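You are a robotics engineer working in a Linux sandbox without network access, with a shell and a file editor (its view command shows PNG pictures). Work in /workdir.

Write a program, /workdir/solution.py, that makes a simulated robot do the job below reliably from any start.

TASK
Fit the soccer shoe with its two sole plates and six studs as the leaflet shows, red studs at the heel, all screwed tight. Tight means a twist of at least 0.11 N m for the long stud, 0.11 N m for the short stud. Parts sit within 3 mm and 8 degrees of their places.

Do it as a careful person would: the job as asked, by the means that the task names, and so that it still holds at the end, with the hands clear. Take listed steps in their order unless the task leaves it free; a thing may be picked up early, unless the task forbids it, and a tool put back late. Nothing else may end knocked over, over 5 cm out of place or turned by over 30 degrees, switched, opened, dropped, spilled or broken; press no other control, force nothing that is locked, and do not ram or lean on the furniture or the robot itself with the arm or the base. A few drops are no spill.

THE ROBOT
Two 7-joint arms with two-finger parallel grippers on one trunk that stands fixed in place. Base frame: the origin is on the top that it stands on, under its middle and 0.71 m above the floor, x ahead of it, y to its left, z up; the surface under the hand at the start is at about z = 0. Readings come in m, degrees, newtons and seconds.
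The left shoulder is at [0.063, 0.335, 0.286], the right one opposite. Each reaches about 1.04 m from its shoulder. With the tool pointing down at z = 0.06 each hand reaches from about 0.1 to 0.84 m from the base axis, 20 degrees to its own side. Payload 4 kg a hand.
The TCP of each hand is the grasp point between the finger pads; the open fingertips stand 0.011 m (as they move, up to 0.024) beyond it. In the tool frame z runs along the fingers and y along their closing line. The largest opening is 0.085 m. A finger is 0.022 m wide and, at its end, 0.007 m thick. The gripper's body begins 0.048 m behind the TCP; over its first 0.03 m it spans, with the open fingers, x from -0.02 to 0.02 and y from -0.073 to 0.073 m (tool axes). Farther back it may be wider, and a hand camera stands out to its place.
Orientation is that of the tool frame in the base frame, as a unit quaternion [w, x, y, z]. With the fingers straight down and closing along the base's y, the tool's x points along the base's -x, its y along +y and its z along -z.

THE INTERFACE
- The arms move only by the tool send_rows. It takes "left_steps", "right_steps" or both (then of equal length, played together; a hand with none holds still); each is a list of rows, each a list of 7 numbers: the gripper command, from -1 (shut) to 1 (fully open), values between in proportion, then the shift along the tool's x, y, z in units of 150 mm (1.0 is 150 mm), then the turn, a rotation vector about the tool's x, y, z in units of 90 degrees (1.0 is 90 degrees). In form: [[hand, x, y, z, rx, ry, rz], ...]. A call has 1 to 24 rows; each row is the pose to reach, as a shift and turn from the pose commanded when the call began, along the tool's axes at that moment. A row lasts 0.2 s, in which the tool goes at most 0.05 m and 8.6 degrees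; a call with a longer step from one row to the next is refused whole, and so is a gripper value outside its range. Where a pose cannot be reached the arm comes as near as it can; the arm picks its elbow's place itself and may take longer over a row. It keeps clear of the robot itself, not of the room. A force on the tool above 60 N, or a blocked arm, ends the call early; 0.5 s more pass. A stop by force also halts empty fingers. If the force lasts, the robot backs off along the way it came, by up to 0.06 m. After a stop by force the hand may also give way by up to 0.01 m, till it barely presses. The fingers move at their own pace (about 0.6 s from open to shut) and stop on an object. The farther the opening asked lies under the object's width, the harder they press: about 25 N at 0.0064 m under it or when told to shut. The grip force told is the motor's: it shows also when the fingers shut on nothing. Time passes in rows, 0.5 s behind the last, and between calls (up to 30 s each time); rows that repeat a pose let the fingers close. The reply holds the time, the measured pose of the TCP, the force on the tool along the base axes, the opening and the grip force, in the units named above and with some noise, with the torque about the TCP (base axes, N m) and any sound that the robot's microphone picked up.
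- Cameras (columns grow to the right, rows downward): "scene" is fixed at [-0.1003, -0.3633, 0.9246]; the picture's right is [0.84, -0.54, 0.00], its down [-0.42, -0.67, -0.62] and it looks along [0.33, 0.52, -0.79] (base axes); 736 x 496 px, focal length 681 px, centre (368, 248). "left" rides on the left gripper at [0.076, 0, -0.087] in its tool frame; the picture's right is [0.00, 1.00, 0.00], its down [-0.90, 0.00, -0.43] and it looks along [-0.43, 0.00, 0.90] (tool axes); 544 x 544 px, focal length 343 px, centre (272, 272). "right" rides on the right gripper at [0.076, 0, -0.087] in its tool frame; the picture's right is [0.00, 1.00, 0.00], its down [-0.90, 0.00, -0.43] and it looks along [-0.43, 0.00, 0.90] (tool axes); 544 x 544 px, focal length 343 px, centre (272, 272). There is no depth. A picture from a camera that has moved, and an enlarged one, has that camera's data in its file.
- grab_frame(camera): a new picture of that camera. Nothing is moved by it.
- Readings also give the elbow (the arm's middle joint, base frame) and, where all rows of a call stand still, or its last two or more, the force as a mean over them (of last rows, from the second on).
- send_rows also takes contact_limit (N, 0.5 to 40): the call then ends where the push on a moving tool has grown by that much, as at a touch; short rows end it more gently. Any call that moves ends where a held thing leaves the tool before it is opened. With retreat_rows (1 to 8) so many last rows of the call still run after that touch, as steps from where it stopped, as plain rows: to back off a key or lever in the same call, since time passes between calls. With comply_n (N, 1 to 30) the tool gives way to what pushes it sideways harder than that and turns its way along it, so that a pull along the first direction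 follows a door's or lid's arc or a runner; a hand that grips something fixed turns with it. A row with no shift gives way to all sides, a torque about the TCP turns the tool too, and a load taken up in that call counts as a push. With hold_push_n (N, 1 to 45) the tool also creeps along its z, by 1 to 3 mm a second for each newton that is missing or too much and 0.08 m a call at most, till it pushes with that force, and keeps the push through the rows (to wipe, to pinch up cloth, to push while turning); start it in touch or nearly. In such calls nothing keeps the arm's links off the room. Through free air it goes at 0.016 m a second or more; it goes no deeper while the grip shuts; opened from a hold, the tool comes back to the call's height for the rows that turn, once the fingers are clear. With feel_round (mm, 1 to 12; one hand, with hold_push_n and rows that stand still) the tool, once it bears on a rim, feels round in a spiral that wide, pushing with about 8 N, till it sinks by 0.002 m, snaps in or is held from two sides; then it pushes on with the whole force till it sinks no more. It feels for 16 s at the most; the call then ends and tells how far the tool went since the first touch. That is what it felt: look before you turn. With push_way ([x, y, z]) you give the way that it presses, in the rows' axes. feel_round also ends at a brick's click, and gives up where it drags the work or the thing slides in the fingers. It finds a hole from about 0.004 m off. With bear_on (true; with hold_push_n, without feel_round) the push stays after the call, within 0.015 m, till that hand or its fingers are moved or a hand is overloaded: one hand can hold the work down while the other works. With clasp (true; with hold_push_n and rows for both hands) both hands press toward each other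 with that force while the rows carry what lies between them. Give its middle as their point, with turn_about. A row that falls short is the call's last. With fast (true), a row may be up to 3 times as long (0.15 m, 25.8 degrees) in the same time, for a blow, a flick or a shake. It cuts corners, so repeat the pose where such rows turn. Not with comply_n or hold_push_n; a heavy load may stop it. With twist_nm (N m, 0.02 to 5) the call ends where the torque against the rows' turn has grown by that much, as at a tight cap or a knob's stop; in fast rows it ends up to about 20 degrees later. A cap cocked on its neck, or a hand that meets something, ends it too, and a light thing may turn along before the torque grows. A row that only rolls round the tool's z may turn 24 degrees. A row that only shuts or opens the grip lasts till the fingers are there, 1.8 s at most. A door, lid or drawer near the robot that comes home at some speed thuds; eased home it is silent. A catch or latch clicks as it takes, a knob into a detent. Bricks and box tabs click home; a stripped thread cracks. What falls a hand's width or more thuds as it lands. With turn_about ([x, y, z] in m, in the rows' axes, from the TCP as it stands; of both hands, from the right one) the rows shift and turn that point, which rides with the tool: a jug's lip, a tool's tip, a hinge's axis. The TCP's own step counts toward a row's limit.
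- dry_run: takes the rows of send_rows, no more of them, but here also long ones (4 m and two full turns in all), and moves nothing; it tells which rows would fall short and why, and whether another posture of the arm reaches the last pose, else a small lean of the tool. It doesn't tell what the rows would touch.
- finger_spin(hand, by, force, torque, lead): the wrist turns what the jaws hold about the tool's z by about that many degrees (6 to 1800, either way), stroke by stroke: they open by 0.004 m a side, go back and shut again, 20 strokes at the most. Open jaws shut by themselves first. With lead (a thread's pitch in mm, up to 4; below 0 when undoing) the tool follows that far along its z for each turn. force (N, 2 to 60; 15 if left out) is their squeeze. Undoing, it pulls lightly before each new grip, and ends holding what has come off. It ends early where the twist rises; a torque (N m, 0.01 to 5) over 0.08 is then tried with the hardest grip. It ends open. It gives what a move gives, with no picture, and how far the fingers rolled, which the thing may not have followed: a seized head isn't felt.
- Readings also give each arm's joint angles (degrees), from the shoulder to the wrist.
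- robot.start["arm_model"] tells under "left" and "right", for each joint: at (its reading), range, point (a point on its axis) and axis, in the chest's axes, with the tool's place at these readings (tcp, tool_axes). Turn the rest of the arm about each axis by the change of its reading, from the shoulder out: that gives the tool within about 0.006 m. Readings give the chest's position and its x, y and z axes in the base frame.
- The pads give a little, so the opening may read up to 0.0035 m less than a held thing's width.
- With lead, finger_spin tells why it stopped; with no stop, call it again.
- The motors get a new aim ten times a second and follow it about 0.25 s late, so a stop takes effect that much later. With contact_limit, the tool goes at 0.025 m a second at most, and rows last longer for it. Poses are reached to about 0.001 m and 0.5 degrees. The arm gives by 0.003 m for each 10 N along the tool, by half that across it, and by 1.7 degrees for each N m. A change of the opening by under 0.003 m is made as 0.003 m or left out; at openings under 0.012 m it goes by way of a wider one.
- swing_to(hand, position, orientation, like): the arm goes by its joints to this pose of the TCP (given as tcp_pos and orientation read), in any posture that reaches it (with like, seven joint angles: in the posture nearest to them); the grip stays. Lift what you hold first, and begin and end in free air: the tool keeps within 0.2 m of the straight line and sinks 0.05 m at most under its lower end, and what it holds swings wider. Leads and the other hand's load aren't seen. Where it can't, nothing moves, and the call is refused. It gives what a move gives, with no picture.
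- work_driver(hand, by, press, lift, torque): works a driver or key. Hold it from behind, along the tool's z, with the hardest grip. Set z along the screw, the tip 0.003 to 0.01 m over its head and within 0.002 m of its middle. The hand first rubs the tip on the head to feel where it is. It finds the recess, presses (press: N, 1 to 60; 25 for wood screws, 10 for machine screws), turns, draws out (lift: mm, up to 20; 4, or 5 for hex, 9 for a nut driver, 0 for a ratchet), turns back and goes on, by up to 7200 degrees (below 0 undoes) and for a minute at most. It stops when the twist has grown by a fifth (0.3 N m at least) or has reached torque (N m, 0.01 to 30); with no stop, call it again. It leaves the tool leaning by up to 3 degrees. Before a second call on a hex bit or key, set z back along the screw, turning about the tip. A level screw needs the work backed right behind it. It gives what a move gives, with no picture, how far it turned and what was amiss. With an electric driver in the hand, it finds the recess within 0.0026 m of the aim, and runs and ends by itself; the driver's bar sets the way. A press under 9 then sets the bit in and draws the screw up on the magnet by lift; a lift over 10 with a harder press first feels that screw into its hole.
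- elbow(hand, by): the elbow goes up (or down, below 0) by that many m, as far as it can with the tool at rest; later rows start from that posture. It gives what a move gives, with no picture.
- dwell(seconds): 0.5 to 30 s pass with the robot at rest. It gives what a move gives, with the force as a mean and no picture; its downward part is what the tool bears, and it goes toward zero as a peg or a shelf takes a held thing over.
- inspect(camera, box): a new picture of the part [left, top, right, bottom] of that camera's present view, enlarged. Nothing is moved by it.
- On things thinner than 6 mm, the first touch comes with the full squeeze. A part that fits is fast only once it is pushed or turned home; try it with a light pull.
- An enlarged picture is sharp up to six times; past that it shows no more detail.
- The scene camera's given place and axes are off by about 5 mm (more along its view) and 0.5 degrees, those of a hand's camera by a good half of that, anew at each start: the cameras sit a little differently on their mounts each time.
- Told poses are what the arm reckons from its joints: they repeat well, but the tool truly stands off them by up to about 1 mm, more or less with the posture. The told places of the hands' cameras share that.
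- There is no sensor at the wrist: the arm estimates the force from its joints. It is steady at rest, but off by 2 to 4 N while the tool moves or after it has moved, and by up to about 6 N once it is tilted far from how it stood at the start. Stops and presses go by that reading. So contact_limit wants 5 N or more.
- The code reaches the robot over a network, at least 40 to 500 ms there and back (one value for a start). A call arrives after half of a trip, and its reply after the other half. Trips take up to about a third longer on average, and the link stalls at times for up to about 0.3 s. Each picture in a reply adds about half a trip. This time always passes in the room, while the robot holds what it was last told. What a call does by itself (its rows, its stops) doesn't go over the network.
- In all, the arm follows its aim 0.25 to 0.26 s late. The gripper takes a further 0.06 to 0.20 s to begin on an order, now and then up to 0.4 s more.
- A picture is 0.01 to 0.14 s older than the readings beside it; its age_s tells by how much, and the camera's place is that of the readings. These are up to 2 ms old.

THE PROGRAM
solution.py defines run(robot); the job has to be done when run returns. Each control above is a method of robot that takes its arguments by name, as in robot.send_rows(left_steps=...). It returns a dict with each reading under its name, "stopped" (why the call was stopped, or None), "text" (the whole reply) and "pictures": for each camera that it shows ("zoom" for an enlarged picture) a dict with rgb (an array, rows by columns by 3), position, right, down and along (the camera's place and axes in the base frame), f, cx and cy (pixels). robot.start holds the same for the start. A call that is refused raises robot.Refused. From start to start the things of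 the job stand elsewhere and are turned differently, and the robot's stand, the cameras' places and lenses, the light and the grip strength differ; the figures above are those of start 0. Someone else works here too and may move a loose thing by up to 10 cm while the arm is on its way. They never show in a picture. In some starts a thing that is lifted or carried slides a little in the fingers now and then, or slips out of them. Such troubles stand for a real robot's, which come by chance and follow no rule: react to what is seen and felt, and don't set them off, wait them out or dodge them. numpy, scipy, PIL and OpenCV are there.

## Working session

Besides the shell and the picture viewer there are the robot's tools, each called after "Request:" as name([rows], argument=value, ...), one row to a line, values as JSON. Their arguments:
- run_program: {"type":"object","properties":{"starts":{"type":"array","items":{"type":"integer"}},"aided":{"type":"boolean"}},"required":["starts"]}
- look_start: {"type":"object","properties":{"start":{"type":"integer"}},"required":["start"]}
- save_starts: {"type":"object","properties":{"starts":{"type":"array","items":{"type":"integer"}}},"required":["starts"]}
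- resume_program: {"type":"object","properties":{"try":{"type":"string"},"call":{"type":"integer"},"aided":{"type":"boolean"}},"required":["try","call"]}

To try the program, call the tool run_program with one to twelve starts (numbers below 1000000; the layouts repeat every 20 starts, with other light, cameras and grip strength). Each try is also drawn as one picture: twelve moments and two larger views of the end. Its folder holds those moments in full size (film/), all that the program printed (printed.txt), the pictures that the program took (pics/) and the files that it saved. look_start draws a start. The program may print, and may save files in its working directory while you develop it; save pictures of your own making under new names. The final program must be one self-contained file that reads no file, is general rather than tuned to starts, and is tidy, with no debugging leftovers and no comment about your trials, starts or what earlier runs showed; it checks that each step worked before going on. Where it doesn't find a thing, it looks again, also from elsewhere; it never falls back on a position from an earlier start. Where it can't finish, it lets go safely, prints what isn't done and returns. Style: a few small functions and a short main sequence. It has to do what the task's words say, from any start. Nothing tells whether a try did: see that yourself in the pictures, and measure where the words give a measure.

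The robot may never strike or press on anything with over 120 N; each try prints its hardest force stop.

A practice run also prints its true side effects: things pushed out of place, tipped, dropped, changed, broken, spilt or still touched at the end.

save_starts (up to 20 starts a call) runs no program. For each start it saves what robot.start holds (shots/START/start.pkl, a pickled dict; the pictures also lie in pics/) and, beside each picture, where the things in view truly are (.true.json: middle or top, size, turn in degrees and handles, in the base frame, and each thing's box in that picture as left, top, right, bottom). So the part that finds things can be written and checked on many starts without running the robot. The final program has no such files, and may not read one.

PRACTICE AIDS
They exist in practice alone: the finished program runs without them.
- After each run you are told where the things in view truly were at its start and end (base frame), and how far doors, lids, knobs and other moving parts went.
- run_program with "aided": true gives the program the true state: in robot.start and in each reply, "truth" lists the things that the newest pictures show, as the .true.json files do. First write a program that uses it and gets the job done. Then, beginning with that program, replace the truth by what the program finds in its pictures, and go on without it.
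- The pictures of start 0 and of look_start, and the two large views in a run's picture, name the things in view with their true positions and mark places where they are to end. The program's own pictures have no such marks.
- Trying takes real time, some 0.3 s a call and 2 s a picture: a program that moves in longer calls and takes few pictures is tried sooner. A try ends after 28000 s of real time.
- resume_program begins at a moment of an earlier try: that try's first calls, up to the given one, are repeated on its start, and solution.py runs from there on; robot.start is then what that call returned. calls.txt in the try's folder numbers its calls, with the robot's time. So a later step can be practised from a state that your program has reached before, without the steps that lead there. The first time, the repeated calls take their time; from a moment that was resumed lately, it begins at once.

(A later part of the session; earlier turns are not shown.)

```bash
cd /workdir; cat src/a_geom.py src/b_parts.py src/c_vision.py
```

```text
"""Fit the soccer shoe with its two sole plates and six studs, in the leaflet's order.

Everything is found with the hand cameras, by laying outlines of the known parts over the edges
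in the pictures. Poses are 4 x 4 matrices in the base frame; lengths are in m, angles in degrees.
"""
import contextlib
import copy
import functools
import itertools
from dataclasses import dataclass

import cv2
import numpy as np
from scipy.ndimage import map_coordinates, maximum_filter
from scipy.optimize import least_squares
from scipy.signal import fftconvolve
from scipy.spatial.transform import Rotation

MM = 0.001
X, Y, Z = np.eye(3)


# ---------------------------------------------------------------- poses

def frame(at=(0, 0, 0), turn=(0, 0, 0)):
    """The pose at a point, turned by a rotation vector in degrees."""
    pose = np.eye(4)
    pose[:3, :3] = Rotation.from_rotvec(np.asarray(turn, float), degrees=True).as_matrix()
    pose[:3, 3] = at
    return pose


def inverse(pose):
    return np.linalg.inv(pose)


def apply(pose, points):
    return np.asarray(points) @ pose[:3, :3].T + pose[:3, 3]


def turn_of(pose):
    return Rotation.from_matrix(pose[:3, :3]).as_rotvec(degrees=True)


def raised(pose, by):
    return frame(Z * by) @ pose


def turned(pose, point, turn):
    """The pose turned about a point, by a rotation vector along the base's axes."""
    return frame(point, turn) @ frame(-np.asarray(point)) @ pose


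def heading(vector):
    return np.degrees(np.arctan2(vector[1], vector[0]))


def tilt_of(pose):
    return np.degrees(np.arccos(np.clip(pose[2, 2], -1, 1)))


def wrap(angle):
    return (angle + 180) % 360 - 180


def norm(vector):
    return np.linalg.norm(vector, axis=-1)


def tool_pose(at, yaw, lean=0.0):
    """Fingers down with the camera looking toward yaw; lean swings the fingers that way too."""
    return frame(at, Z * yaw) @ frame(turn=Y * (180 - lean))


# ---------------------------------------------------------------- the parts

def level_ground(points):
    return np.zeros(np.shape(points)[:-1])


class Turned:
    """A turned part, given by its rings (radius, height, whether the ring shows as an edge)."""

    def __init__(self, rings, bore=0.0):
        self.radii, self.heights = np.array(rings, float)[:, :2].T * MM
        self.sharp = [ring[2] for ring in rings]
        self.bore = bore * MM
        sides = np.column_stack([np.diff(self.heights), -np.diff(self.radii)])
        self.normals = np.vstack([[0, -1], sides / norm(sides)[:, None], [0, 1]])

    def lowest(self, pose, ground=level_ground):
        """The height of the part's lowest point over the ground."""
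        return pose[2, 3] + (self.heights * pose[2, 2] - self.radii * norm(pose[:2, 2])).min() - ground(pose[:3, 3])

    def outline(self, eye):
        """Points and tangents of the edges that show from the eye, all in the part's frame."""
        spacing = self.radii.max() / 8
        points, tangents = [], []
        rings = [(r, h, self.normals[i:i + 2], sharp)
                 for i, (r, h, sharp) in enumerate(zip(self.radii, self.heights, self.sharp))]
        if self.bore:
            rings.append((self.bore, self.heights[0], self.normals[[0, 0]], True))
        for radius, height, normals, sharp in rings:
            out = circle(int(2 * np.pi * radius / spacing))
            facing = np.outer(out @ eye - radius, normals[:, 0]) + (eye[2] - height) * normals[:, 1] > 0
            out = out[facing.any(1) if sharp else facing.sum(1) == 1]
            points.append(out * radius + Z * height)
            tangents.append(np.cross(Z, out))
        for i, (across, up) in enumerate(self.normals[1:-1]):
            cosine = (self.radii[i] + up / across * (self.heights[i] - eye[2])) / (norm(eye[:2]) + 1e-9)
            for side in (-1, 1) if abs(cosine) < 1 else ():
                angle = np.arctan2(eye[1], eye[0]) + side * np.arccos(cosine)
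                ends = np.outer(self.radii[i:i + 2], [np.cos(angle), np.sin(angle), 0])
                ends[:, 2] = self.heights[i:i + 2]
                line = ends[1] - ends[0]
                seen = norm(np.cross(line, eye)) / norm(eye)
                shares = (np.arange(round(seen / spacing)) + 0.5) * spacing / max(seen, spacing)
                points.append(ends[0] + np.outer(shares, line))
                tangents.append(np.tile(line / norm(line), (len(shares), 1)))
        return np.vstack(points), np.vstack(tangents)


class Stud(Turned):
    """A stud with a threaded bore; its origin lies on the axis, in the middle of the twelve-sided waist."""

    def __init__(self, name, rings):
        super().__init__(rings, bore=3.2)
        self.name, self.handle, self.radius = name, np.zeros(3), 14 * MM


class Posts:
    """Threaded posts of the sole, in the shoe's frame: x toward the toe, z up from the sole."""

    def __init__(self, places):
        self.places = places

    def outline(self, eye):
        each = [POST.outline(eye - place) for place in self.places]
        return (np.vstack([points + place for (points, _), place in zip(each, self.places)]),
                np.vstack([tangents for _, tangents in each]))


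class Slab:
    """A flat part with round corners and holes, in its own frame: z up from its underside."""

    def __init__(self, size, thickness, corner, holes=()):
        self.size, self.thickness, corner = np.array(size) * MM, thickness, corner * MM
        out = circle(48 if corner else 0, 0.5)
        rims, outward = [np.sign(out) * [*(self.size / 2 - corner), 0] + out * corner], [out]
        for axis, sign in itertools.product((0, 1), (-1, 1)):
            way, along = np.eye(3)[axis] * sign, np.eye(3)[1 - axis]
            steps = np.linspace(-1, 1, 20 + size[1 - axis] // 20) * (self.size[1 - axis] / 2 - corner)
            rims.append(way * self.size[axis] / 2 + np.outer(steps, along))
            outward.append(np.tile(way, (len(steps), 1)))
        for hole in holes:
            rims.append(np.array([*hole, 0]) * MM + circle(20) * HOLE_RADIUS)
            outward.append(-circle(20))
        self.rim, self.outward = np.vstack(rims), np.vstack(outward)

    def covers(self, pose, points):
        """Which of these points lie over or just beside the slab."""
        return (np.abs(apply(inverse(pose), points)[..., :2]) < self.size / 2 + 2.5 * MM).all(-1)

    def outline(self, eye):
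        """Where the slab's colour ends: a wall that faces the eye ends at its lower edge."""
        hidden = ((eye - self.rim) * self.outward).sum(1) < 0
        upper = hidden == (eye[2] > 0)
        return self.rim + np.outer(upper, Z * self.thickness), np.cross(Z, self.outward)


class Plate(Slab):
    """An orange sole plate with a lug to hold it by; its x points toward the toe."""

    def __init__(self, name, size, holes, lug, lug_size, seat):
        super().__init__(size, PLATE_THICKNESS, 14, holes)
        self.name, self.handle, self.lug_size = name, X * lug * MM, np.array(lug_size) * MM
        self.seat, self.radius = frame(X * seat * MM), norm(self.rim).max()
        self.lug_top = Slab([side - 4 for side in lug_size], 0, 0)
        self.lug_top.rim += self.handle + Z * LUG_TOP

    def lowest(self, pose, ground=level_ground):
        points = apply(pose, np.vstack([self.rim, self.rim + Z * self.thickness, self.lug_top.rim]))
        return (points[:, 2] - ground(points)).min()


def circle(count, phase=0.0):
    angles = (np.arange(count) + phase) * 2 * np.pi / count
    return np.column_stack([np.cos(angles), np.sin(angles), np.zeros(count)])


BOARD_TOP, STAND_TOP, SOLE_TOP = 6 * MM, 18 * MM, 156 * MM
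PLATE_THICKNESS, LUG_TOP, HOLE_RADIUS = 4 * MM, 14 * MM, 3 * MM
BOARD = Slab((560, 250), BOARD_TOP, 0)
POST = Turned([(2.5, 0, True), (2.5, 8.5, False), (1.5, 10, True)])
POST_END = Turned([(2.5, 4, True), (2.5, 8.5, False), (1.5, 10, True)])
POST_PLACES = np.array([(x, y * side, 0) for x, y in ((-112, 20), (4, 24), (64, 31)) for side in (-1, 1)]) * MM
ALL_POSTS = Posts(POST_PLACES)
HEEL_PLATE = Plate('heel plate', (70, 62), [(-14, -20), (-14, 20)], 24, (14, 22), -98)
FOREFOOT_PLATE = Plate('forefoot plate', (92, 84), [(-30, -24), (-30, 24), (30, -31), (30, 31)], 0, (22, 14), 34)
RED_STUD = Stud('red stud', [(8.8, -5, True), (8.8, 5, False), (6.1, 11.6, False), (3.9, 14, True)])
GREY_STUD = Stud('grey stud', [(8.8, -5, True), (8.8, 5, True), (3.9, 9, True)])
STUD_WIDTH = 17.6 * MM

# ---------------------------------------------------------------- pictures

BENCH = (0.0, 0.55, -0.5, 0.55)


class Picture:
    """A picture with its camera; correction is the true camera in the frame of the told one."""

    def __init__(self, data, correction):
        self.rgb = np.array(data['rgb'], np.float32, order='C')
        self.told = np.eye(4)
        self.told[:3] = np.column_stack([data[key] for key in ('right', 'down', 'along', 'position')])
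        self.focal, self.centre = float(data['f']), np.array([data['cx'], data['cy']], float) - 0.5
        self.camera = self.told @ correction
        self.fields = {}

    @property
    def eye(self):
        return self.camera[:3, 3]

    def shifted(self, by):
        """The same picture, as if its camera had stood a little to the side."""
        other = copy.copy(self)
        other.camera = frame(by) @ self.camera
        return other

    def project(self, points, camera=None):
        seen = apply(inverse(self.camera if camera is None else camera), points)
        return seen[..., :2] / np.maximum(seen[..., 2:], 1e-3) * self.focal + self.centre

    def on_level(self, pixels, height):
        """Where the rays through these pixels meet the level at this height."""
        flat = (np.asarray(pixels, float) - self.centre) / self.focal
        rays = flat @ self.camera[:3, :2].T + self.camera[:3, 2]
        return self.eye + rays * (height - self.eye[2]) / rays[..., 2:]

    def level_map(self, image, height, step):
        """An image of this picture laid flat on the bench at this height: the map and its points."""
        grid = np.mgrid[BENCH[0]:BENCH[1]:step, BENCH[2]:BENCH[3]:step, height:height + 1]
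        points = np.moveaxis(grid[..., 0], 0, -1)
        pixels = self.project(points).astype(np.float32)
        return cv2.remap(image, pixels, None, cv2.INTER_LINEAR, borderValue=0), points

    def blot(self, points):
        """Paint what lies between these points grey."""
        cv2.fillConvexPoly(self.rgb, cv2.convexHull(np.int32(self.project(points))), (60, 60, 60))

    def pixel_size(self, point):
        return apply(inverse(self.camera), point)[2] / self.focal

    def orangeness(self):
        soft = cv2.GaussianBlur(self.rgb, (0, 0), 0.8) + 6
        return np.log(soft[..., 0] / soft[..., 1])

    def edges(self, orange=False):
        """Edges as complex numbers: the strength 0 to 1 whatever the light, the angle doubled."""
        if orange not in self.fields:
            layers = self.orangeness()[..., None] if orange else np.log(self.rgb + 12)
            layers = cv2.GaussianBlur(layers, (0, 0), 1.0).reshape(layers.shape)
            down, across = np.gradient(layers, axis=(0, 1))
            energy = (across ** 2 + down ** 2).sum(2)
            level = energy + cv2.GaussianBlur(energy, (0, 0), 3) + 4 * np.median(energy) + 1e-7
            self.fields[orange] = (((across + 1j * down) ** 2).sum(2) / level).astype(np.complex64)
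        return self.fields[orange]

    def drawn(self, part, pose):
        """The part's outline in this picture: its points, their pixels and their unit normals."""
        points, tangents = part.outline(apply(inverse(pose), self.eye))
        pixels = self.project(apply(pose, points))
        step = self.project(apply(pose, points + tangents * 1e-4)) - pixels
        normals = step[:, ::-1] * [-1, 1] / (norm(step)[:, None] + 1e-12)
        return points, pixels, normals

    def support(self, part, pixels, normals):
        """How well an edge with these normals runs through these pixels, from -1 to 1."""
        field = self.edges(isinstance(part, Plate))
        found = map_coordinates(field, np.moveaxis(pixels[..., ::-1], -1, 0), order=1)
        return (found * (normals[..., 0] - 1j * normals[..., 1]) ** 2).real

    def scores(self, part, pose, places, blur):
        """The outline's support summed up, for the part moved to each of these nearby places."""
        _, pixels, normals = self.drawn(part, pose)
        shifts = self.project(places) - self.project(pose[:3, 3])
        reach = int(np.abs(shifts).max()) + 2
        field = np.pad(self.edges(isinstance(part, Plate)), reach)
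        total = np.zeros((2 * reach + 1, 2 * reach + 1), np.complex64)
        weights = ((normals[:, 0] - 1j * normals[:, 1]) ** 2).astype(np.complex64)
        for (u, v), weight in zip(np.rint(pixels).astype(int), weights):
            if 0 <= u < self.rgb.shape[1] and 0 <= v < self.rgb.shape[0]:
                total += weight * field[v:v + 2 * reach + 1, u:u + 2 * reach + 1]
        total = cv2.GaussianBlur(np.ascontiguousarray(total.real), (0, 0), blur / self.pixel_size(pose[:3, 3]))
        return map_coordinates(total, np.moveaxis(shifts[..., ::-1] + reach, -1, 0), order=1)


def edge_matches(picture, part, pose, reach):
    """For each outline point the best edge within reach: point, edge pixel, normal and strength."""
    points, pixels, normals = picture.drawn(part, pose)
    span = max(reach / picture.pixel_size(apply(pose, points.mean(0))), 1.5)
    steps = np.linspace(-span, span, 2 * int(2 * span) + 1)
    line = pixels[:, None] + steps[:, None] * normals[:, None]
    support = picture.support(part, line, normals[:, None])
    best = np.clip((support * (1 - 0.4 * (steps / span) ** 2)).argmax(1), 1, len(steps) - 2)
    before, at, after = (support[np.arange(len(best)), best + k] for k in (-1, 0, 1))
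    between = np.clip((before - after) / (2 * np.minimum(before - 2 * at + after, -1e-6)), -1, 1)
    offsets = steps[best] + between * (steps[1] - steps[0])
    good = at > 0.25
    return points[good], (pixels + offsets[:, None] * normals)[good], normals[good], at[good]


def track(part, pose, pictures, slack, reach=1.5 * MM, pivot=None):
    """Pull a part's pose onto the edges; slack is its play along (mm) and about its own or the pivot's axes."""
    start, values = pose, np.zeros(6)
    pivot = pose if pivot is None else pivot

    def placed(values):
        return pivot @ frame(values[:3] * slack[:3] * MM, values[3:] * slack[3:]) @ inverse(pivot) @ start

    def misfit(values, matches, scale):
        now, errors = placed(values), [values]
        for picture, (points, pixels, normals, strength) in zip(pictures, matches):
            off = ((picture.project(apply(now, points)) - pixels) * normals).sum(1)
            off *= picture.pixel_size(start[:3, 3]) / scale
            errors.append(strength * np.sign(off) * np.sqrt(np.log1p(off ** 2)))
        return np.concatenate(errors)

    for share in (1, 0.7, 0.45, 0.3):
        matches = [edge_matches(picture, part, pose, reach * share) for picture in pictures]
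        values = least_squares(misfit, values, args=(matches, max(reach * share / 3, 0.15 * MM)), max_nfev=8).x
        pose = placed(values)
    return pose


def search(part, pose, pictures, radius, axes=(X, Y), step=0.4 * MM):
    """The part shifted along these axes to where its outline has most support, and that support."""
    steps = np.arange(-radius, radius + step / 2, step)
    places = pose[:3, 3] + np.array(list(itertools.product(steps, repeat=len(axes)))) @ np.array(axes)
    scores = sum(picture.scores(part, pose, places, step) for picture in pictures)
    return frame(places[scores.argmax()] - pose[:3, 3]) @ pose, scores.max()


def agreement(part, pose, pictures, reach=0.3 * MM):
    """The share of the part's outline that lies on edges in the pictures."""
    found = sum(len(edge_matches(picture, part, pose, reach)[0]) for picture in pictures)
    return found / sum(len(picture.drawn(part, pose)[0]) for picture in pictures)


def evidence(part, pose, pictures):
    """How much speaks for this pose: the edges on its outline, less the outline that has none."""
    return sum(edge_matches(picture, part, pose, 0.3 * MM)[3].sum() - 0.2 * len(picture.drawn(part, pose)[0])
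               for picture in pictures)


def reconcile(part, pose, pictures, radius, slack):
    """Fit a part to pictures from several postures; each camera is shifted until it agrees on the place."""
    views = [picture.shifted((pose - search(part, pose, [picture], radius)[0])[:3, 3]) for picture in pictures]
    for reach in (part.radius / 10, 0.8 * MM):
        pose = track(part, pose, views, slack, reach)
        views = [view.shifted((pose - track(part, pose, [view], (0.5, 0.5, 0.5, 0.01, 0.01, 0.01), reach))[:3, 3])
                 for view in views]
    return pose, views


def settle(part, pose, pictures, views, ground):
    """The reconciled pose, moved to where the lines of sight meet and set on the ground if that is near."""
    sights = [pose[:3, 3] - view.eye for view in views]
    across = [np.eye(3) - np.outer(sight, sight) / (sight @ sight) for sight in sights]
    at = np.linalg.solve(sum(across), sum(way @ picture.eye for way, picture in zip(across, pictures)))
    gap = part.lowest(frame(at - pose[:3, 3]) @ pose, ground)
    if abs(gap) < 4.5 * MM:
        at -= sum(sights) * gap / sum(sights)[2]
    return frame(at - pose[:3, 3]) @ pose
```

```bash
cd /workdir; cat src/c_wfind.py src/c_xstud.py
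```

```text
# ---------------------------------------------------------------- finding the parts

def bright_spots(picture):
    """Places at the posts' height where the picture shows something small and bright on dark."""
    grey = np.log(picture.rgb.mean(2) + 12)
    flat, points = picture.level_map(grey, SOLE_TOP + 5 * MM, MM)
    around = cv2.medianBlur(np.uint8(flat * 40), 21) / 40
    excess = cv2.GaussianBlur(flat - around, (0, 0), 2)
    rough = cv2.filter2D(np.abs(flat - around), -1, ring_kernel(8, 11))
    strength = excess - 2 * rough
    peaks = np.argwhere((strength == maximum_filter(strength, 11)) & (strength > 0.08))
    peaks = peaks[np.argsort(-strength[tuple(peaks.T)])[:40]]
    return points[tuple(peaks.T)]


def ring_kernel(inner, outer):
    distance = np.hypot(*np.mgrid[-int(outer):int(outer) + 1, -int(outer):int(outer) + 1])
    kernel = (distance >= inner) & (distance <= outer)
    return kernel / kernel.sum()


def find_shoe(picture):
    """The shoe's pose from the pattern of its six posts, or None."""
    spots = bright_spots(picture) @ [1, 1j, 0]
    pattern = POST_PLACES @ [1, 1j, 0]
    best, pose = 3.3 * MM, None
    for (i, j), (a, b) in itertools.product(((0, 5), (1, 4), (2, 5)), itertools.permutations(spots, 2)):
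        turn = (b - a) / (pattern[j] - pattern[i])
        if abs(abs(turn) - 1) < 0.07:
            origin = a - turn * pattern[i]
            misses = np.sort(np.abs((origin + turn * pattern)[:, None] - spots).min(1))
            miss = np.minimum(misses, 5 * MM)[2:].mean()
            if miss < best:
                best, pose = miss, frame([origin.real, origin.imag, SOLE_TOP], Z * np.angle(turn, deg=True))
    if pose is None:
        return None
    pose = track(ALL_POSTS, pose, [picture], (3, 3, 6, 0.5, 0.5, 2), 4 * MM)
    pose = track(ALL_POSTS, pose, [picture], (3, 3, 6, 0.5, 0.5, 2), 1.5 * MM)
    return pose if agreement(ALL_POSTS, pose, [picture]) > 0.45 else None


def solve_camera(pictures, poses):
    """The camera's correction and the one shoe pose that explain the posts in all these views."""
    marks = POST_PLACES + Z * 5 * MM
    seen = [picture.project(apply(pose, marks)) for picture, pose in zip(pictures, poses)]

    def placed(values):
        return (frame(values[:3] * 4 * MM, values[3:6] * 0.3),
                frame([*(poses[0][:2, 3] + values[6:8] * 20 * MM), SOLE_TOP + values[8] * MM],
                      Z * (heading(poses[0][:3, 0]) + values[9] * 5)))

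    def misfit(values):
        correction, shoe = placed(values)
        return np.concatenate([values] + [
            (picture.project(apply(shoe, marks), picture.told @ correction) - pixels).ravel()
            * picture.pixel_size(shoe[:3, 3]) / (0.3 * MM) for picture, pixels in zip(pictures, seen)])

    return placed(least_squares(misfit, np.zeros(10), loss='soft_l1').x)


def spot_plate(plate, picture, height, wanted):
    """How well a plate at about this height and at a wanted place fits the picture, and its rough pose."""
    flat, points = picture.level_map(picture.orangeness(), height + PLATE_THICKNESS, MM)
    guesses = []
    for level in np.arange(0.25, 1.5, 0.08):
        contours, _ = cv2.findContours(np.uint8(flat > level), cv2.RETR_LIST, cv2.CHAIN_APPROX_SIMPLE)
        for contour in contours:
            (column, row), sides, angle = cv2.minAreaRect(contour)
            excess = np.sort(sides)[::-1] * MM - plate.size
            at = points[int(row), int(column)] - Z * PLATE_THICKNESS if excess.min() > -22 * MM else None
            if (at is not None and abs(excess[0]) < 10 * MM and wanted(at)
                    and all(norm(at - known) > 3 * MM for known, _ in guesses)):
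                guesses.append((at, -angle))
    fits = []
    for (at, angle), quarter, tilt in itertools.product(guesses, range(4), (0.1, 8)):
        pose = search(plate, frame(at, Z * (angle + 90 * quarter)), [picture], 12 * MM, step=0.8 * MM)[0]
        pose = track(plate, pose, [picture], (2, 2, 5, tilt, tilt, 3), 3 * MM)
        fits.append((agreement(plate, pose, [picture]) - tilt / 100, pose))
    return max(fits, key=lambda fit: fit[0], default=(0, None))


def find_plate(plate, guess, pictures, ground):
    """The pose of a plate near this guess, however it is tilted and whichever side is up, or None."""
    level = frame(guess[:3, 3], Z * heading(guess[:3, 0]))
    fits = [reconcile(plate, turned(level, level[:3, 3], turn), pictures, 12 * MM, (1, 1, 6, 6, 6, 3))
            for turn in (np.zeros(3), *circle(6) * 15, *circle(8) * 30, *circle(8) * 48)]
    pose, views = max(fits, key=lambda fit: evidence(plate, *fit))
    if agreement(plate, pose, views) < 0.65:
        return None
    if tilt_of(pose) < 3:
        pose = frame(pose[:3, 3], Z * heading(pose[:3, 0]))
    if all(agreement(plate.lug_top, pose, [view], MM) < 0.5 for view in views):
        pose = pose @ frame(Z * PLATE_THICKNESS, X * 180)
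    return settle(plate, pose, pictures, views, ground)

def find_board(pictures, guess):
    """The pose of the work board, from a rough guess."""
    guesses = [search(BOARD, guess @ frame(turn=Z * turn), pictures, 0.06, step=2 * MM)
               for turn in np.arange(-12, 12.1, 1.5)]
    pose = max(guesses, key=lambda guess: guess[1])[0]
    for reach in (8 * MM, 3 * MM):
        pose = track(BOARD, pose, pictures, (8, 8, 0.01, 0.001, 0.001, 1), reach)
    return pose


def roundness(picture, radius):
    """For each pixel, how well edges run all round it at this radius, as they do round a stud."""
    down, across = np.mgrid[-int(1.3 * radius):int(1.3 * radius) + 1, -int(1.3 * radius):int(1.3 * radius) + 1]
    out = (across + 1j * down + 1e-6) / radius
    band = np.exp(-((np.abs(out) - 0.95) / 0.3) ** 4) / radius / 2 / np.pi

    def gather(kernel):
        return fftconvolve(picture.edges(), kernel[::-1, ::-1], 'same')

    facing = np.abs(out) ** 2 / out ** 2
    halves = [gather(band * facing * (1 + np.cos(np.angle(out) - angle))).real for angle in np.arange(8) * np.pi / 4]
    return cv2.GaussianBlur(np.min(halves, 0) - 0.5 * np.abs(gather(band)), (0, 0), 1.5)


@dataclass(eq=False)
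class Sign:
    """How strongly a loose part seems to be at a place."""
    strength: float
    part: object
    at: np.ndarray


def stud_signs(picture, point):
    """Signs of studs on the level of this point: a red spot, or a round one that shines."""
    radius = STUD_WIDTH / 2 / picture.pixel_size(point)
    colour, grey = picture.orangeness(), np.log(picture.rgb.mean(2) + 12)
    disc, ring = ring_kernel(0, 0.7 * radius), ring_kernel(1.5 * radius, 2 * radius)
    red = cv2.filter2D(colour, -1, disc) - cv2.filter2D(colour, -1, ring)
    shine = np.sqrt(np.abs(cv2.filter2D(grey ** 2, -1, disc) - cv2.filter2D(grey, -1, disc) ** 2))
    metal = roundness(picture, radius) * np.minimum(shine / 0.12, 1) * (red < 0.3)
    for stud, strength in ((RED_STUD, 2 * red - 0.4), (GREY_STUD, metal)):
        for row, column in np.argwhere((strength == maximum_filter(strength, int(3 * radius))) & (strength > 0.25)):
            yield Sign(strength[row, column], stud, picture.on_level((column, row), point[2]))


def stud_guesses(stud, foot, pictures):
    """For each way to lie: its support, and its best pose near this foot point."""
    steps = np.arange(-16, 16.1, 0.5) * MM
    shifts = np.stack(np.meshgrid(steps, steps, [0], indexing='ij'), -1)[:, :, 0]
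    for tilt in (0, 24, 48, 70, 90, 112, 140, 160, 180):
        for way in circle(max(1, round(18 * np.sin(np.radians(tilt))))):
            pose = frame(foot - Z * stud.lowest(frame(turn=way * tilt)), way * tilt)
            scores = [picture.scores(stud, pose, pose[:3, 3] + shifts, 0.6 * MM) for picture in pictures]
            joint = sum(maximum_filter(score, 9) + 0.3 * score for score in scores)
            yield joint.max(), frame(shifts.reshape(-1, 3)[joint.argmax()]) @ pose


def find_stud(stud, foot, pictures, ground):
    """The pose of a stud that rests near this foot point, however it lies, or None."""
    guesses = sorted(stud_guesses(stud, foot, pictures), key=lambda guess: -guess[0])[:10]
    fits = [reconcile(stud, pose, pictures, 3 * MM, (1, 1, 1, 12, 12, 0.01)) for _, pose in guesses]
    pose, views = max(fits, key=lambda fit: evidence(stud, *fit))
    pixels = views[0].project(pose[:3, 3] + circle(24) * 4 * MM)
    red = np.median(map_coordinates(views[0].orangeness(), pixels.T[::-1], order=1)) > 0.5
    if agreement(stud, pose, views) > 0.72 and red == (stud is RED_STUD):
        return settle(stud, pose, pictures, views, ground)
    return None
```

```bash
cd /workdir; cat src/d_arm.py src/e_room.py src/f_bench.py
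```

```text
# ---------------------------------------------------------------- the arms

CLEAR_HEIGHT = 0.25
FULL_OPENING = 0.085
SPARE_OPENING = 10 * MM
SWIVELS = np.array([0, -12, 12, -24, 24, -36, 36])


class Setback(Exception):
    """A step didn't work out."""


class NoWay(Setback):
    """The robot found no way to a pose."""


def fingertips(opening):
    """How far the fingertips stand beyond the TCP at this opening."""
    return np.sqrt(57.15 ** 2 - (opening / MM / 2 - 5.1) ** 2) * MM - 32.9 * MM


def ball_joint(turns, small):
    """The roll, pitch and roll angles that give these turns, one of the rolls being kept small."""
    matrix = turns.as_matrix()
    first = np.arctan2(matrix[:, 1, 2], matrix[:, 0, 2] + 1e-9)
    rest = (Rotation.from_rotvec(np.outer(-first, Z)) * turns).as_matrix()
    angles = np.degrees([first, np.arctan2(rest[:, 0, 2], rest[:, 2, 2]), np.arctan2(rest[:, 1, 0], rest[:, 1, 1])]).T
    return np.where(np.abs(angles[:, [small]]) > 100, angles * [1, -1, 1] + [180, 0, 180], angles)


def yaw_of(tool):
    return heading(tool[:3, 1]) - 90


def aloft(tool):
    return raised(tool, max(CLEAR_HEIGHT - tool[2, 3], 0))


def alike(pose, other, distance, angle):
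    return norm((pose - other)[:3, 3]) < distance and norm(turn_of(inverse(pose) @ other)) < angle


class Arm:
    """One arm with its gripper and camera."""

    def __init__(self, robot, side):
        self.robot, self.side = robot, side
        self.reply = robot.start
        self.grip, self.load, self.barred, self.tried = 1.0, None, [], []
        model = self.model = robot.start['arm_model'][side]
        joints = np.array([*model['point'][1::2], model['tcp']]) + robot.start['chest position']
        self.shoulder, self.links, self.ranges = joints[0], norm(np.diff(joints, axis=0)), np.array(model['range'])
        mirror = -np.sign(model['axis'][0][2])
        self.senses = np.array([-mirror, 1, mirror, 1, mirror, 1, mirror])
        self.correction = np.eye(4)
        first = Picture(robot.start['pictures'][side], self.correction)
        self.mount, self.focal, self.width = inverse(self.pose) @ first.told, first.focal, first.rgb.shape[1]

    def reading(self, name):
        return np.array(self.reply[f'{self.side}_{name}'])

    @property
    def pose(self):
        pose = frame(self.reading('tcp_pos'))
        pose[:3, :3] = Rotation.from_quat(np.roll(self.reading('orientation'), -1)).as_matrix()
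        return pose

    @property
    def opening(self):
        return float(self.reading('gripper_width'))

    def aim_opening(self, opening):
        """The opening that the next moves ask for."""
        self.grip = float(np.clip(2 * opening / FULL_OPENING - 1, -1, 1))

    def rows(self, poses):
        steps = [inverse(self.pose) @ pose for pose in poses]
        return {f'{self.side}_steps': [[float(v) for v in (self.grip, *step[:3, 3] / 0.15, *turn_of(step) / 90)]
                                       for step in steps]}

    def send(self, poses, **options):
        self.reply = self.robot.send_rows(**self.rows(poses), **options)
        return self.reply['stopped']

    def move(self, *goals, step=0.045, **options):
        """Go straight from goal to goal. Returns why the robot stopped early, if it did."""
        poses, last = [], self.pose
        for goal in goals:
            shift, turn = (inverse(last) @ goal)[:3, 3], turn_of(inverse(last) @ goal)
            count = int(max(norm(shift) / step, norm(turn) / 8.2)) + 1
            poses += [frame(apply(last, shift * k / count) - last[:3, 3]) @ last @ frame(turn=turn * k / count)
                      for k in range(1, count + 1)]
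            last = goal
        for first in range(0, len(poses), 24):
            if self.send(poses[first:first + 24], **options):
                break
        return self.reply['stopped']

    def go(self, *goals, **options):
        """A move that has to arrive."""
        self.move(*goals, **options)
        self.confirm(goals[-1])

    def confirm(self, goal):
        if self.load and not self.holding:
            raise Setback(f'the {self.load.part.name} slipped out of the fingers')
        if not alike(self.pose, goal, 6 * MM, 4):
            raise Setback(f'the {self.side} hand did not get to {goal[:3, 3].round(2)}')

    @property
    def holding(self):
        return self.load is not None and self.opening > self.load.width - 5 * MM

    def set_opening(self, opening):
        self.aim_opening(opening)
        if abs(opening - self.opening) > 2 * MM:
            self.send([self.pose])

    def spin(self, **options):
        self.reply = self.robot.finger_spin(hand=self.side, **options)
        self.aim_opening(self.opening)

    def rest(self, seconds=0.5):
        self.reply = self.robot.dwell(seconds=seconds)

    def pose_at(self, angles):
        """The tool's pose at these joint angles."""
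        pose = frame(self.model['tcp'])
        pose[:3, :3] = np.transpose(self.model['tool_axes'])
        for joint in reversed(range(7)):
            turn = np.multiply(self.model['axis'][joint], angles[joint] - self.model['at'][joint])
            pose = turned(pose, self.model['point'][joint], turn)
        return frame(self.robot.start['chest position']) @ pose

    def postures(self, pose):
        """Joint angles for this pose, near enough to plan with; one row for each of SWIVELS."""
        upper, lower, hand = self.links
        wrist = apply(pose, -Z * hand) - self.shoulder
        bend = np.arccos(np.clip((wrist @ wrist - upper ** 2 - lower ** 2) / (2 * upper * lower), -1, 1))
        lift = np.arccos(wrist[2] / norm(wrist)) - np.arctan2(lower * np.sin(bend), upper + lower * np.cos(bend))
        arm = (Rotation.from_rotvec(np.outer(SWIVELS, wrist / norm(wrist)), degrees=True)
               * Rotation.from_euler('ZY', [np.radians(heading(wrist)), lift]))
        hand = (arm * Rotation.from_euler('Y', bend)).inv() * Rotation.from_matrix(pose[:3, :3])
        angles = np.column_stack([ball_joint(arm, 2), np.full(len(SWIVELS), np.degrees(bend)), ball_joint(hand, 0)])
        return wrap((angles + [0, 0, 0, 0, 0, 0, 180]) * self.senses)

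    def posture(self, pose):
        """The easiest posture for this pose, and its strain: 1 where a joint is at its end."""
        postures = self.postures(pose)
        strains = np.abs((postures - self.ranges.mean(1)) / np.ptp(self.ranges, axis=1) * 2).max(1)
        best = (np.maximum(strains, 0.84) + np.abs(SWIVELS) / 250).argmin()
        return postures[best], strains[best]

    def reaches(self, pose):
        angles, strain = self.posture(pose)
        return strain < 0.95 and angles[3] > 20 and not any(alike(pose, bad, 0.05, 25) for bad in self.barred)

    def repeats(self, pose, distance, angle):
        """How often the hand has tried much the same pose in this step."""
        return sum(alike(pose, other, distance, angle) for other in self.tried)

    def yaw_at(self, point, wrist_turn=0.0):
        """The hand's yaw over this point that has the last joint turned so far from its middle."""
        return heading(point - self.shoulder) + 180 - wrist_turn * self.senses[6]

    @property
    def wrist_turn(self):
        return self.reading('joint angles')[6]

    def can_go(self, goal):
        """Whether the robot itself finds the straight way to the goal within reach."""
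        return 'fall short' not in self.robot.dry_run(**self.rows([goal]))['text']

    def waypoints(self, start, goal):
        """Poses that keep a swing from these joint angles from sagging or from bulging out ahead."""
        path = [self.pose_at(angles) for angles in np.linspace(start, self.posture(goal)[0], 13)]
        front, bottom = max(path[0][0, 3], path[-1][0, 3], 0.38), min(path[0][2, 3], path[-1][2, 3], CLEAR_HEIGHT)
        fixes = np.array([(min(front - pose[0, 3], 0), 0, max(bottom - pose[2, 3], 0)) for pose in path])
        worst = norm(fixes).argmax()
        via = frame(fixes[worst] * 1.25) @ path[worst]
        return [via] if norm(fixes[worst]) > 0.018 and self.reaches(via) else []

    def swing(self, goal):
        """To a pose in free air, by the joints, which also brings the elbow back on top."""
        for pose in (*self.waypoints(self.reading('joint angles'), goal), goal):
            try:
                self.reply = self.robot.swing_to(
                    hand=self.side, position=pose[:3, 3].tolist(), like=self.posture(pose)[0].tolist(),
                    orientation=np.roll(Rotation.from_matrix(pose[:3, :3]).as_quat(), 1).tolist())
            except self.robot.Refused:
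                continue
            self.confirm(pose)
        return alike(self.pose, goal, 6 * MM, 4)

    def rise(self):
        """Straight up to the clear height; at the end of its reach the arm also draws in."""
        for share in (0, 0.1):
            if self.pose[2, 3] < CLEAR_HEIGHT - 0.015:
                self.move(frame((self.shoulder - self.pose[:3, 3]) * [share, share, 0]) @ aloft(self.pose))
                self.confirm(self.pose)
        if self.pose[2, 3] < CLEAR_HEIGHT - 0.015:
            raise Setback(f'the {self.side} hand did not get up')

    def travel(self, goal, **options):
        """Up, across and down to the goal. A pose that the robot refuses is not planned again."""
        self.rise()
        ahead = self.shoulder * [1, 0.6, 1] + [0.25, 0, 0.08]
        detour = tool_pose(ahead, self.yaw_at(ahead, np.clip(self.wrist_turn, -100, 100)))
        across = self.swing(aloft(goal)) or (self.swing(detour) and self.swing(aloft(goal)))
        if not across or (goal[2, 3] < CLEAR_HEIGHT and not self.can_go(goal)):
            self.barred.append(aloft(goal))
            raise NoWay(f'the {self.side} hand found no way to {goal[:3, 3].round(2)}')
        if goal[2, 3] < CLEAR_HEIGHT:
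            self.go(goal, **options)

    def park(self):
        """Out to the arm's own side, where it leaves the bench and the view free."""
        at = np.array([*self.shoulder[:2] + [0.26, 0.2 * np.sign(self.shoulder[1])], 0.33])
        if norm(self.pose[:3, 3] - at) > 0.02:
            self.travel(tool_pose(at, self.yaw_at(at, np.clip(self.wrist_turn, -100, 100))))

    def viewpoint(self, target, yaw, lean, distance):
        """The pose that has the target this far off in the free upper part of the picture."""
        pose = tool_pose((0, 0, 0), yaw, lean)
        return frame(target - apply(pose @ self.mount, np.array([0, -0.2, 0.98]) * distance)) @ pose

    def look(self, points=None, margin=0.0):
        """A picture from this hand, enlarged round the points if there are any."""
        if points is None:
            return Picture(self.robot.grab_frame(camera=self.side)['pictures'][self.side], self.correction)
        seen = apply(inverse(self.pose @ self.mount @ self.correction), np.atleast_2d(points))
        pixels = seen[:, :2] / seen[:, 2:] * self.focal + self.width / 2
        size = np.ptp(pixels, axis=0).max() + 2 * margin * self.focal / seen[:, 2].min()
        size = int(np.clip(size, self.width / 6 + 1, self.width))
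        left, top = (int(v) for v in np.clip((pixels.min(0) + pixels.max(0) - size) / 2, 0, self.width - size))
        reply = self.robot.inspect(camera=self.side, box=[left, top, left + size, top + size])
        return Picture(reply['pictures']['zoom'], self.correction)

    def pose_in(self, picture):
        """Where the tool stood when this picture was taken."""
        return picture.told @ inverse(self.mount)


# ---------------------------------------------------------------- room for the hand

@functools.cache
def hand_points(opening):
    """Points that fill the hand's outline at this opening, in the tool's frame."""
    half, tip = opening / MM / 2, fingertips(opening) / MM
    boxes = [(-11, 11, half, half + 7.5, tip - 38, tip), (-8, 8, half, half + 14.5, tip - 42, tip - 5),
             (-14, 14, half, half + 31, tip - 60, tip - 42), (-20, 20, 20, 60, -55, tip - 60),
             (-20, 20, 20, 64 + half / 4, -90, -55), (62, 99, 0, 14, -116, -83), (-54, -40, 0, 20, -121, -81),
             (50, 73, 0, 46, -178, -143)]
    points = []
    for box in boxes:
        sides = [np.linspace(low, high, int((high - low) / 11) + 2) for low, high in zip(box[::2], box[1::2])]
        grid = np.array(list(itertools.product(*sides)))
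        points += [grid, grid * [1, -1, 1]]
    points += [circle(16) * (38 if back < 200 else 48) - Z * back for back in range(92, 340, 22)]
    return np.vstack(points) * MM


def headroom(tool, width, ground):
    """How far the hand may sink as it takes or leaves a thing this wide; its body stays well clear."""
    points = np.vstack([hand_points(width), hand_points(width + SPARE_OPENING)])
    placed = apply(tool, points)
    return (placed[:, 2] - ground(placed) - 6 * MM * (points[:, 2] < -0.02)).min()


def strip(pose, start, end, radius, top):
    """An obstacle: all within radius of a line in a pose's own level, up to a height."""
    return [*apply(pose, [*start, 0])[:2], *apply(pose, [*end, 0])[:2], radius, top]


def pillar(at, radius, top):
    return [*at[:2], *at[:2], radius, top]


def shoe_strips(shoe):
    top = SOLE_TOP + 0.022
    return [strip(shoe, (-0.106, 0), (0, 0), 0.041, top), strip(shoe, (0.03, 0), (0.075, 0), 0.054, top),
            strip(shoe, (0.1, 0), (0.108, 0), 0.038, top)]


def stand_strips(shoe):
    return [strip(shoe, (-0.113, side), (0.085, side), 0.026, STAND_TOP) for side in (-0.031, 0.031)]


def lug_strip(shoe, plate):
    radius = plate.lug_size.min() / 2
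    middle, half = plate.handle[:2], plate.lug_size / 2 - radius
    return strip(shoe @ plate.seat, middle - half, middle + half, radius, SOLE_TOP + LUG_TOP)


def clearance(points, obstacles):
    """For each point, how far it is from the nearest obstacle."""
    obstacles = np.array(obstacles)
    start, line = obstacles[:, 0] + 1j * obstacles[:, 1], (obstacles[:, 2:4] - obstacles[:, :2]) @ [1, 1j]
    offset = (points[..., :2] @ [1, 1j])[..., None] - start
    share = np.clip((offset * line.conj()).real / (np.abs(line) ** 2 + 1e-12), 0, 1)
    return np.maximum(np.abs(offset - share * line) - obstacles[:, 4], points[..., 2:] - obstacles[:, 5]).min(-1)


# ---------------------------------------------------------------- the bench

@dataclass(eq=False)
class Plan:
    """A way to do something: where an arm goes first, with what opening, and what follows there."""
    merit: float
    arm: Arm
    pose: np.ndarray
    opening: float
    then: object = None


class Bench:
    """The two arms and what is known of the things before them."""

    def __init__(self, robot):
        self.arms = [Arm(robot, side) for side in ('left', 'right')]
        self.shoe, self.board = None, None
        self.shoe_by_arm, self.loose, self.fitted, self.started = {}, [], [], set()
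        self.daring = 0.0

    def use(self, arm):
        """Make this the working arm; the other one gets out of its way."""
        self.arm, self.shoe = arm, self.shoe_by_arm.get(arm, self.shoe)
        for other in self.arms:
            if other is not arm:
                other.park()
        return arm

    def follow(self, plans, purpose):
        """Set out on the best plan for which the robot finds a way; returns that plan.

        If there is none, later plans may reach farther toward the back of the bench.
        There, and close to the shoe, the hand feels its way down.
        """
        for plan in sorted(plans, key=lambda plan: -plan.merit):
            if plan.merit > -np.inf and plan.arm.reaches(aloft(plan.pose)):
                gap = clearance(apply(plan.pose, hand_points(plan.opening)), shoe_strips(self.shoe)).min()
                self.use(plan.arm).rise()
                plan.arm.set_opening(plan.opening)
                plan.arm.tried.append(plan.pose)
                with contextlib.suppress(NoWay):
                    plan.arm.travel(plan.pose, **{'contact_limit': 10} if self.daring or gap < 0.02 else {})
                    return plan
        self.daring += 0.025
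        raise Setback(f'there is no {purpose} within reach')

    def post(self, number):
        return apply(self.shoe, POST_PLACES[number])

    def shift_shoe(self, by):
        """The shoe stands loose and may creep while it is worked on."""
        self.shoe_by_arm = {arm: frame(by * [1, 1, 0]) @ shoe for arm, shoe in self.shoe_by_arm.items()}
        self.shoe = self.shoe_by_arm[self.arm]

    def note(self, sign):
        if all(norm(known.at - sign.at) > 12 * MM or known.strength < sign.strength for known in self.loose):
            self.forget(sign.at, 12 * MM)
            self.loose.append(sign)

    def forget(self, at, radius):
        self.loose = [known for known in self.loose if norm(known.at - at) > radius]

    def on_sole(self, points):
        return (points[..., 2] > SOLE_TOP - 0.02) & (clearance(points * [1, 1, 0], shoe_strips(self.shoe)) < 0)

    def ground(self, points):
        """The height of what lies under these points."""
        plates = sum(plate.covers(self.shoe @ plate.seat, points) for plate in self.fitted)
        stand = clearance(points * [1, 1, 0], stand_strips(self.shoe)) < 0
        return np.select([self.on_sole(points), stand, BOARD.covers(self.board, points)],
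                         [SOLE_TOP + PLATE_THICKNESS * plates, STAND_TOP, BOARD_TOP])

    def fittings(self, near):
        """What stands up from the sole, save a bare post at this point."""
        studs = [pillar(self.post(number), 9 * MM, SOLE_TOP + 25 * MM) for number in self.started]
        posts = [pillar(post, 2.5 * MM, SOLE_TOP + 10 * MM) for post in apply(self.shoe, POST_PLACES)
                 if norm((post - near)[:2]) > 7 * MM]
        return studs + posts + [lug_strip(self.shoe, plate) for plate in self.fitted]

    def obstacles(self, near=-Z):
        """All that a hand working at this point has to keep off; the thing at the point is left out."""
        shoe = self.fittings(near) if self.on_sole(near) else shoe_strips(self.shoe) + stand_strips(self.shoe)
        robot = [pillar((0, 0), 0.048, 0.05), [-0.1, 0, 0.025, 0, 0.035, 0.11], pillar((-0.03, 0), 0.035, 1),
                 *(pillar(arm.shoulder, 0.065, 0.4) for arm in self.arms)]
        back = max(self.shoe[0, 3] + 0.11, near[0] + 0.045) + self.daring + 1
        clutter = [[back + far, -2, back + far, 2, 1, top] for far, top in ((0, 0.17), (0.04, 0.25), (0.08, 0.4))]
        return shoe + robot + clutter + [pillar(sign.at, 8 * MM, sign.at[2] + 0.015) for sign in self.loose
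                                         if sign.strength > 0.7 and norm(sign.at - near) > 0.014]

    def room(self, tool, opening, near=-Z):
        """The least gap between the hand at this pose and its surroundings."""
        return clearance(apply(tool, hand_points(opening)), self.obstacles(near)).min()

    def ease(self, arm, *poses):
        """A plan's merit apart from room: no change of arms, short swings, all joints well within their range."""
        if not all(arm.reaches(pose) and arm.reaches(aloft(pose)) for pose in poses):
            return -np.inf
        postures = [arm.reading('joint angles'), *(arm.posture(aloft(pose))[0] for pose in poses[:2])]
        swings = np.abs(np.diff(postures, axis=0)).max(1)
        strain = sum(arm.posture(pose)[1] ** 6 for pose in poses)
        return 3 * (arm is self.arm) - 8 * strain - swings[0] / 80 - swings[1:].sum() / 40

    def hidden(self, point, eye, radius=0.0):
        """The share of a place that is not free, or has something tall between it and the eye."""
        ends = point + circle(6 if radius else 1)[:, None] * radius
        sights = ends + np.linspace(0, 1, 40)[:, None] ** 2 * (eye - ends)
        return np.mean(clearance(sights, self.obstacles(point)).min(1) < 4 * MM)

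    def view_plans(self, target, leans, distance, radius):
        ways = ((0, 1), (-16, 1), (16, 1), (30, 1), (14, 1.3), (28, 1.3))
        for arm, yaw, (slant, farther) in itertools.product(self.arms, range(0, 360, 15), ways):
            poses = [arm.viewpoint(target, yaw, min(lean + slant, 21), distance * farther) for lean in leans]
            if all(self.room(pose, FULL_OPENING, target) > 0.01 for pose in poses):
                hidden = sum(self.hidden(target, apply(pose, arm.mount[:3, 3]), radius) for pose in poses)
                merit = self.ease(arm, *poses) - 30 * hidden - abs(slant) / 3 - 30 * farther
                yield Plan(merit - 8 * arm.repeats(poses[0], 0.15, 40), arm, poses[0], FULL_OPENING, poses[1:])

    def watch(self, target, leans, distance, radius=0.0):
        """Take the easiest hand through views of the target; yields its arm at each of them."""
        plan = self.follow(self.view_plans(target, leans, distance, radius), f'view of {target.round(2)}')
        yield plan.arm
        for pose in plan.then:
            plan.arm.travel(pose)
            yield plan.arm

    def two_views(self, target, margin, radius=0.0):
        return [arm.look(target, margin) for arm in self.watch(target, (-31, 3), 0.35, radius)]

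    def lookouts(self):
        """Spots that cover the bench between them; the first two cover the front of the shoe."""
        steps = ((-0.14, 0.18), (-0.14, -0.18), (0.02, -0.2), (0.02, 0.2), (-0.1, 0.42), (-0.1, -0.42), (-0.14, 0))
        return [np.array([*(self.shoe[:2, 3] + step), 0.01]) for step in steps]

    @property
    def sole(self):
        return self.shoe[:3, 3] + Z * 0.01


def spot_shoe(bench):
    """The shoe's rough pose, looked for from one place after another."""
    arm = bench.use(bench.arms[0])
    for x, y, yaw in ((0.33, 0.05, 0), (0.3, -0.1, 0), (0.33, 0.2, 30), (0.25, 0.05, 90), (0.38, 0, 0)):
        arm.travel(tool_pose((x, y, 0.4), yaw))
        shoe = find_shoe(arm.look())
        if shoe is not None:
            return shoe
    raise Setback('the shoe was not found')


def calibrate(bench, arm):
    """Learn how this hand's camera really sits, and the shoe's pose, from views of the posts."""
    bench.use(arm)
    middle, posts = apply(bench.shoe, -X * 0.024), apply(bench.shoe, POST_PLACES)
    side = 1 if arm.wrist_turn > 0 else -1
    pictures, poses, mounts = [], [], []
    for turn, lean in ((100, 12), (35, -25), (-35, 0), (-100, -15), (-60, 8), (0, -12), (70, -5)):
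        view = arm.viewpoint(middle, arm.yaw_at(middle, side * turn), lean, 0.26)
        if len(pictures) < 4 and arm.reaches(aloft(view)) and arm.reaches(view):
            arm.travel(view)
            arm.rest()
            picture = arm.look(posts, 0.025)
            mounts.append(inverse(arm.mount) @ inverse(arm.pose) @ picture.told)
            pose = find_shoe(picture)
            if pose is not None and alike(pose, bench.shoe, 18 * MM, 4):
                pictures.append(picture)
                poses.append(pose)
    if len(pictures) < 3:
        raise Setback(f'the {arm.side} camera did not see the posts well')
    arm.mount = arm.mount @ frame(np.mean(mounts, 0)[:3, 3], np.mean([turn_of(mount) for mount in mounts], 0))
    arm.correction, bench.shoe = solve_camera(pictures, poses)
    bench.shoe_by_arm[arm] = bench.shoe


def locate_shoe(bench):
    bench.shoe, bench.shoe_by_arm = spot_shoe(bench), {}
    for arm in bench.arms:
        calibrate(bench, arm)


def survey(bench, spot):
    """Look over the level round a spot and note the signs of studs; returns the pictures."""
    arm, pictures = next(bench.watch(spot, [-14], 0.45 - spot[2] / 3)), []
    for step in itertools.product((-0.09, 0.09), (-0.09, 0.09), [0]):
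        pictures.append(arm.look(spot + step, 0.125))
        for sign in stud_signs(pictures[-1], spot + step):
            if (np.abs(sign.at - spot - step).max() < 0.105 and sign.at[2] - bench.ground(sign.at) < 0.02
                    and not bench.hidden(sign.at, pictures[-1].eye)):
                bench.note(sign)
    return pictures


def locate_board(bench):
    """Find the work board, which lies under the shoe and along it, and the studs that lie about."""
    bench.board = frame(bench.shoe[:3, 3] * [1, 1, 0] - X * 0.04, Z * heading(bench.shoe[:3, 0]))
    pictures = [picture for spot in bench.lookouts()[:2] for picture in survey(bench, spot)]
    bench.board = find_board(pictures, bench.board)
```

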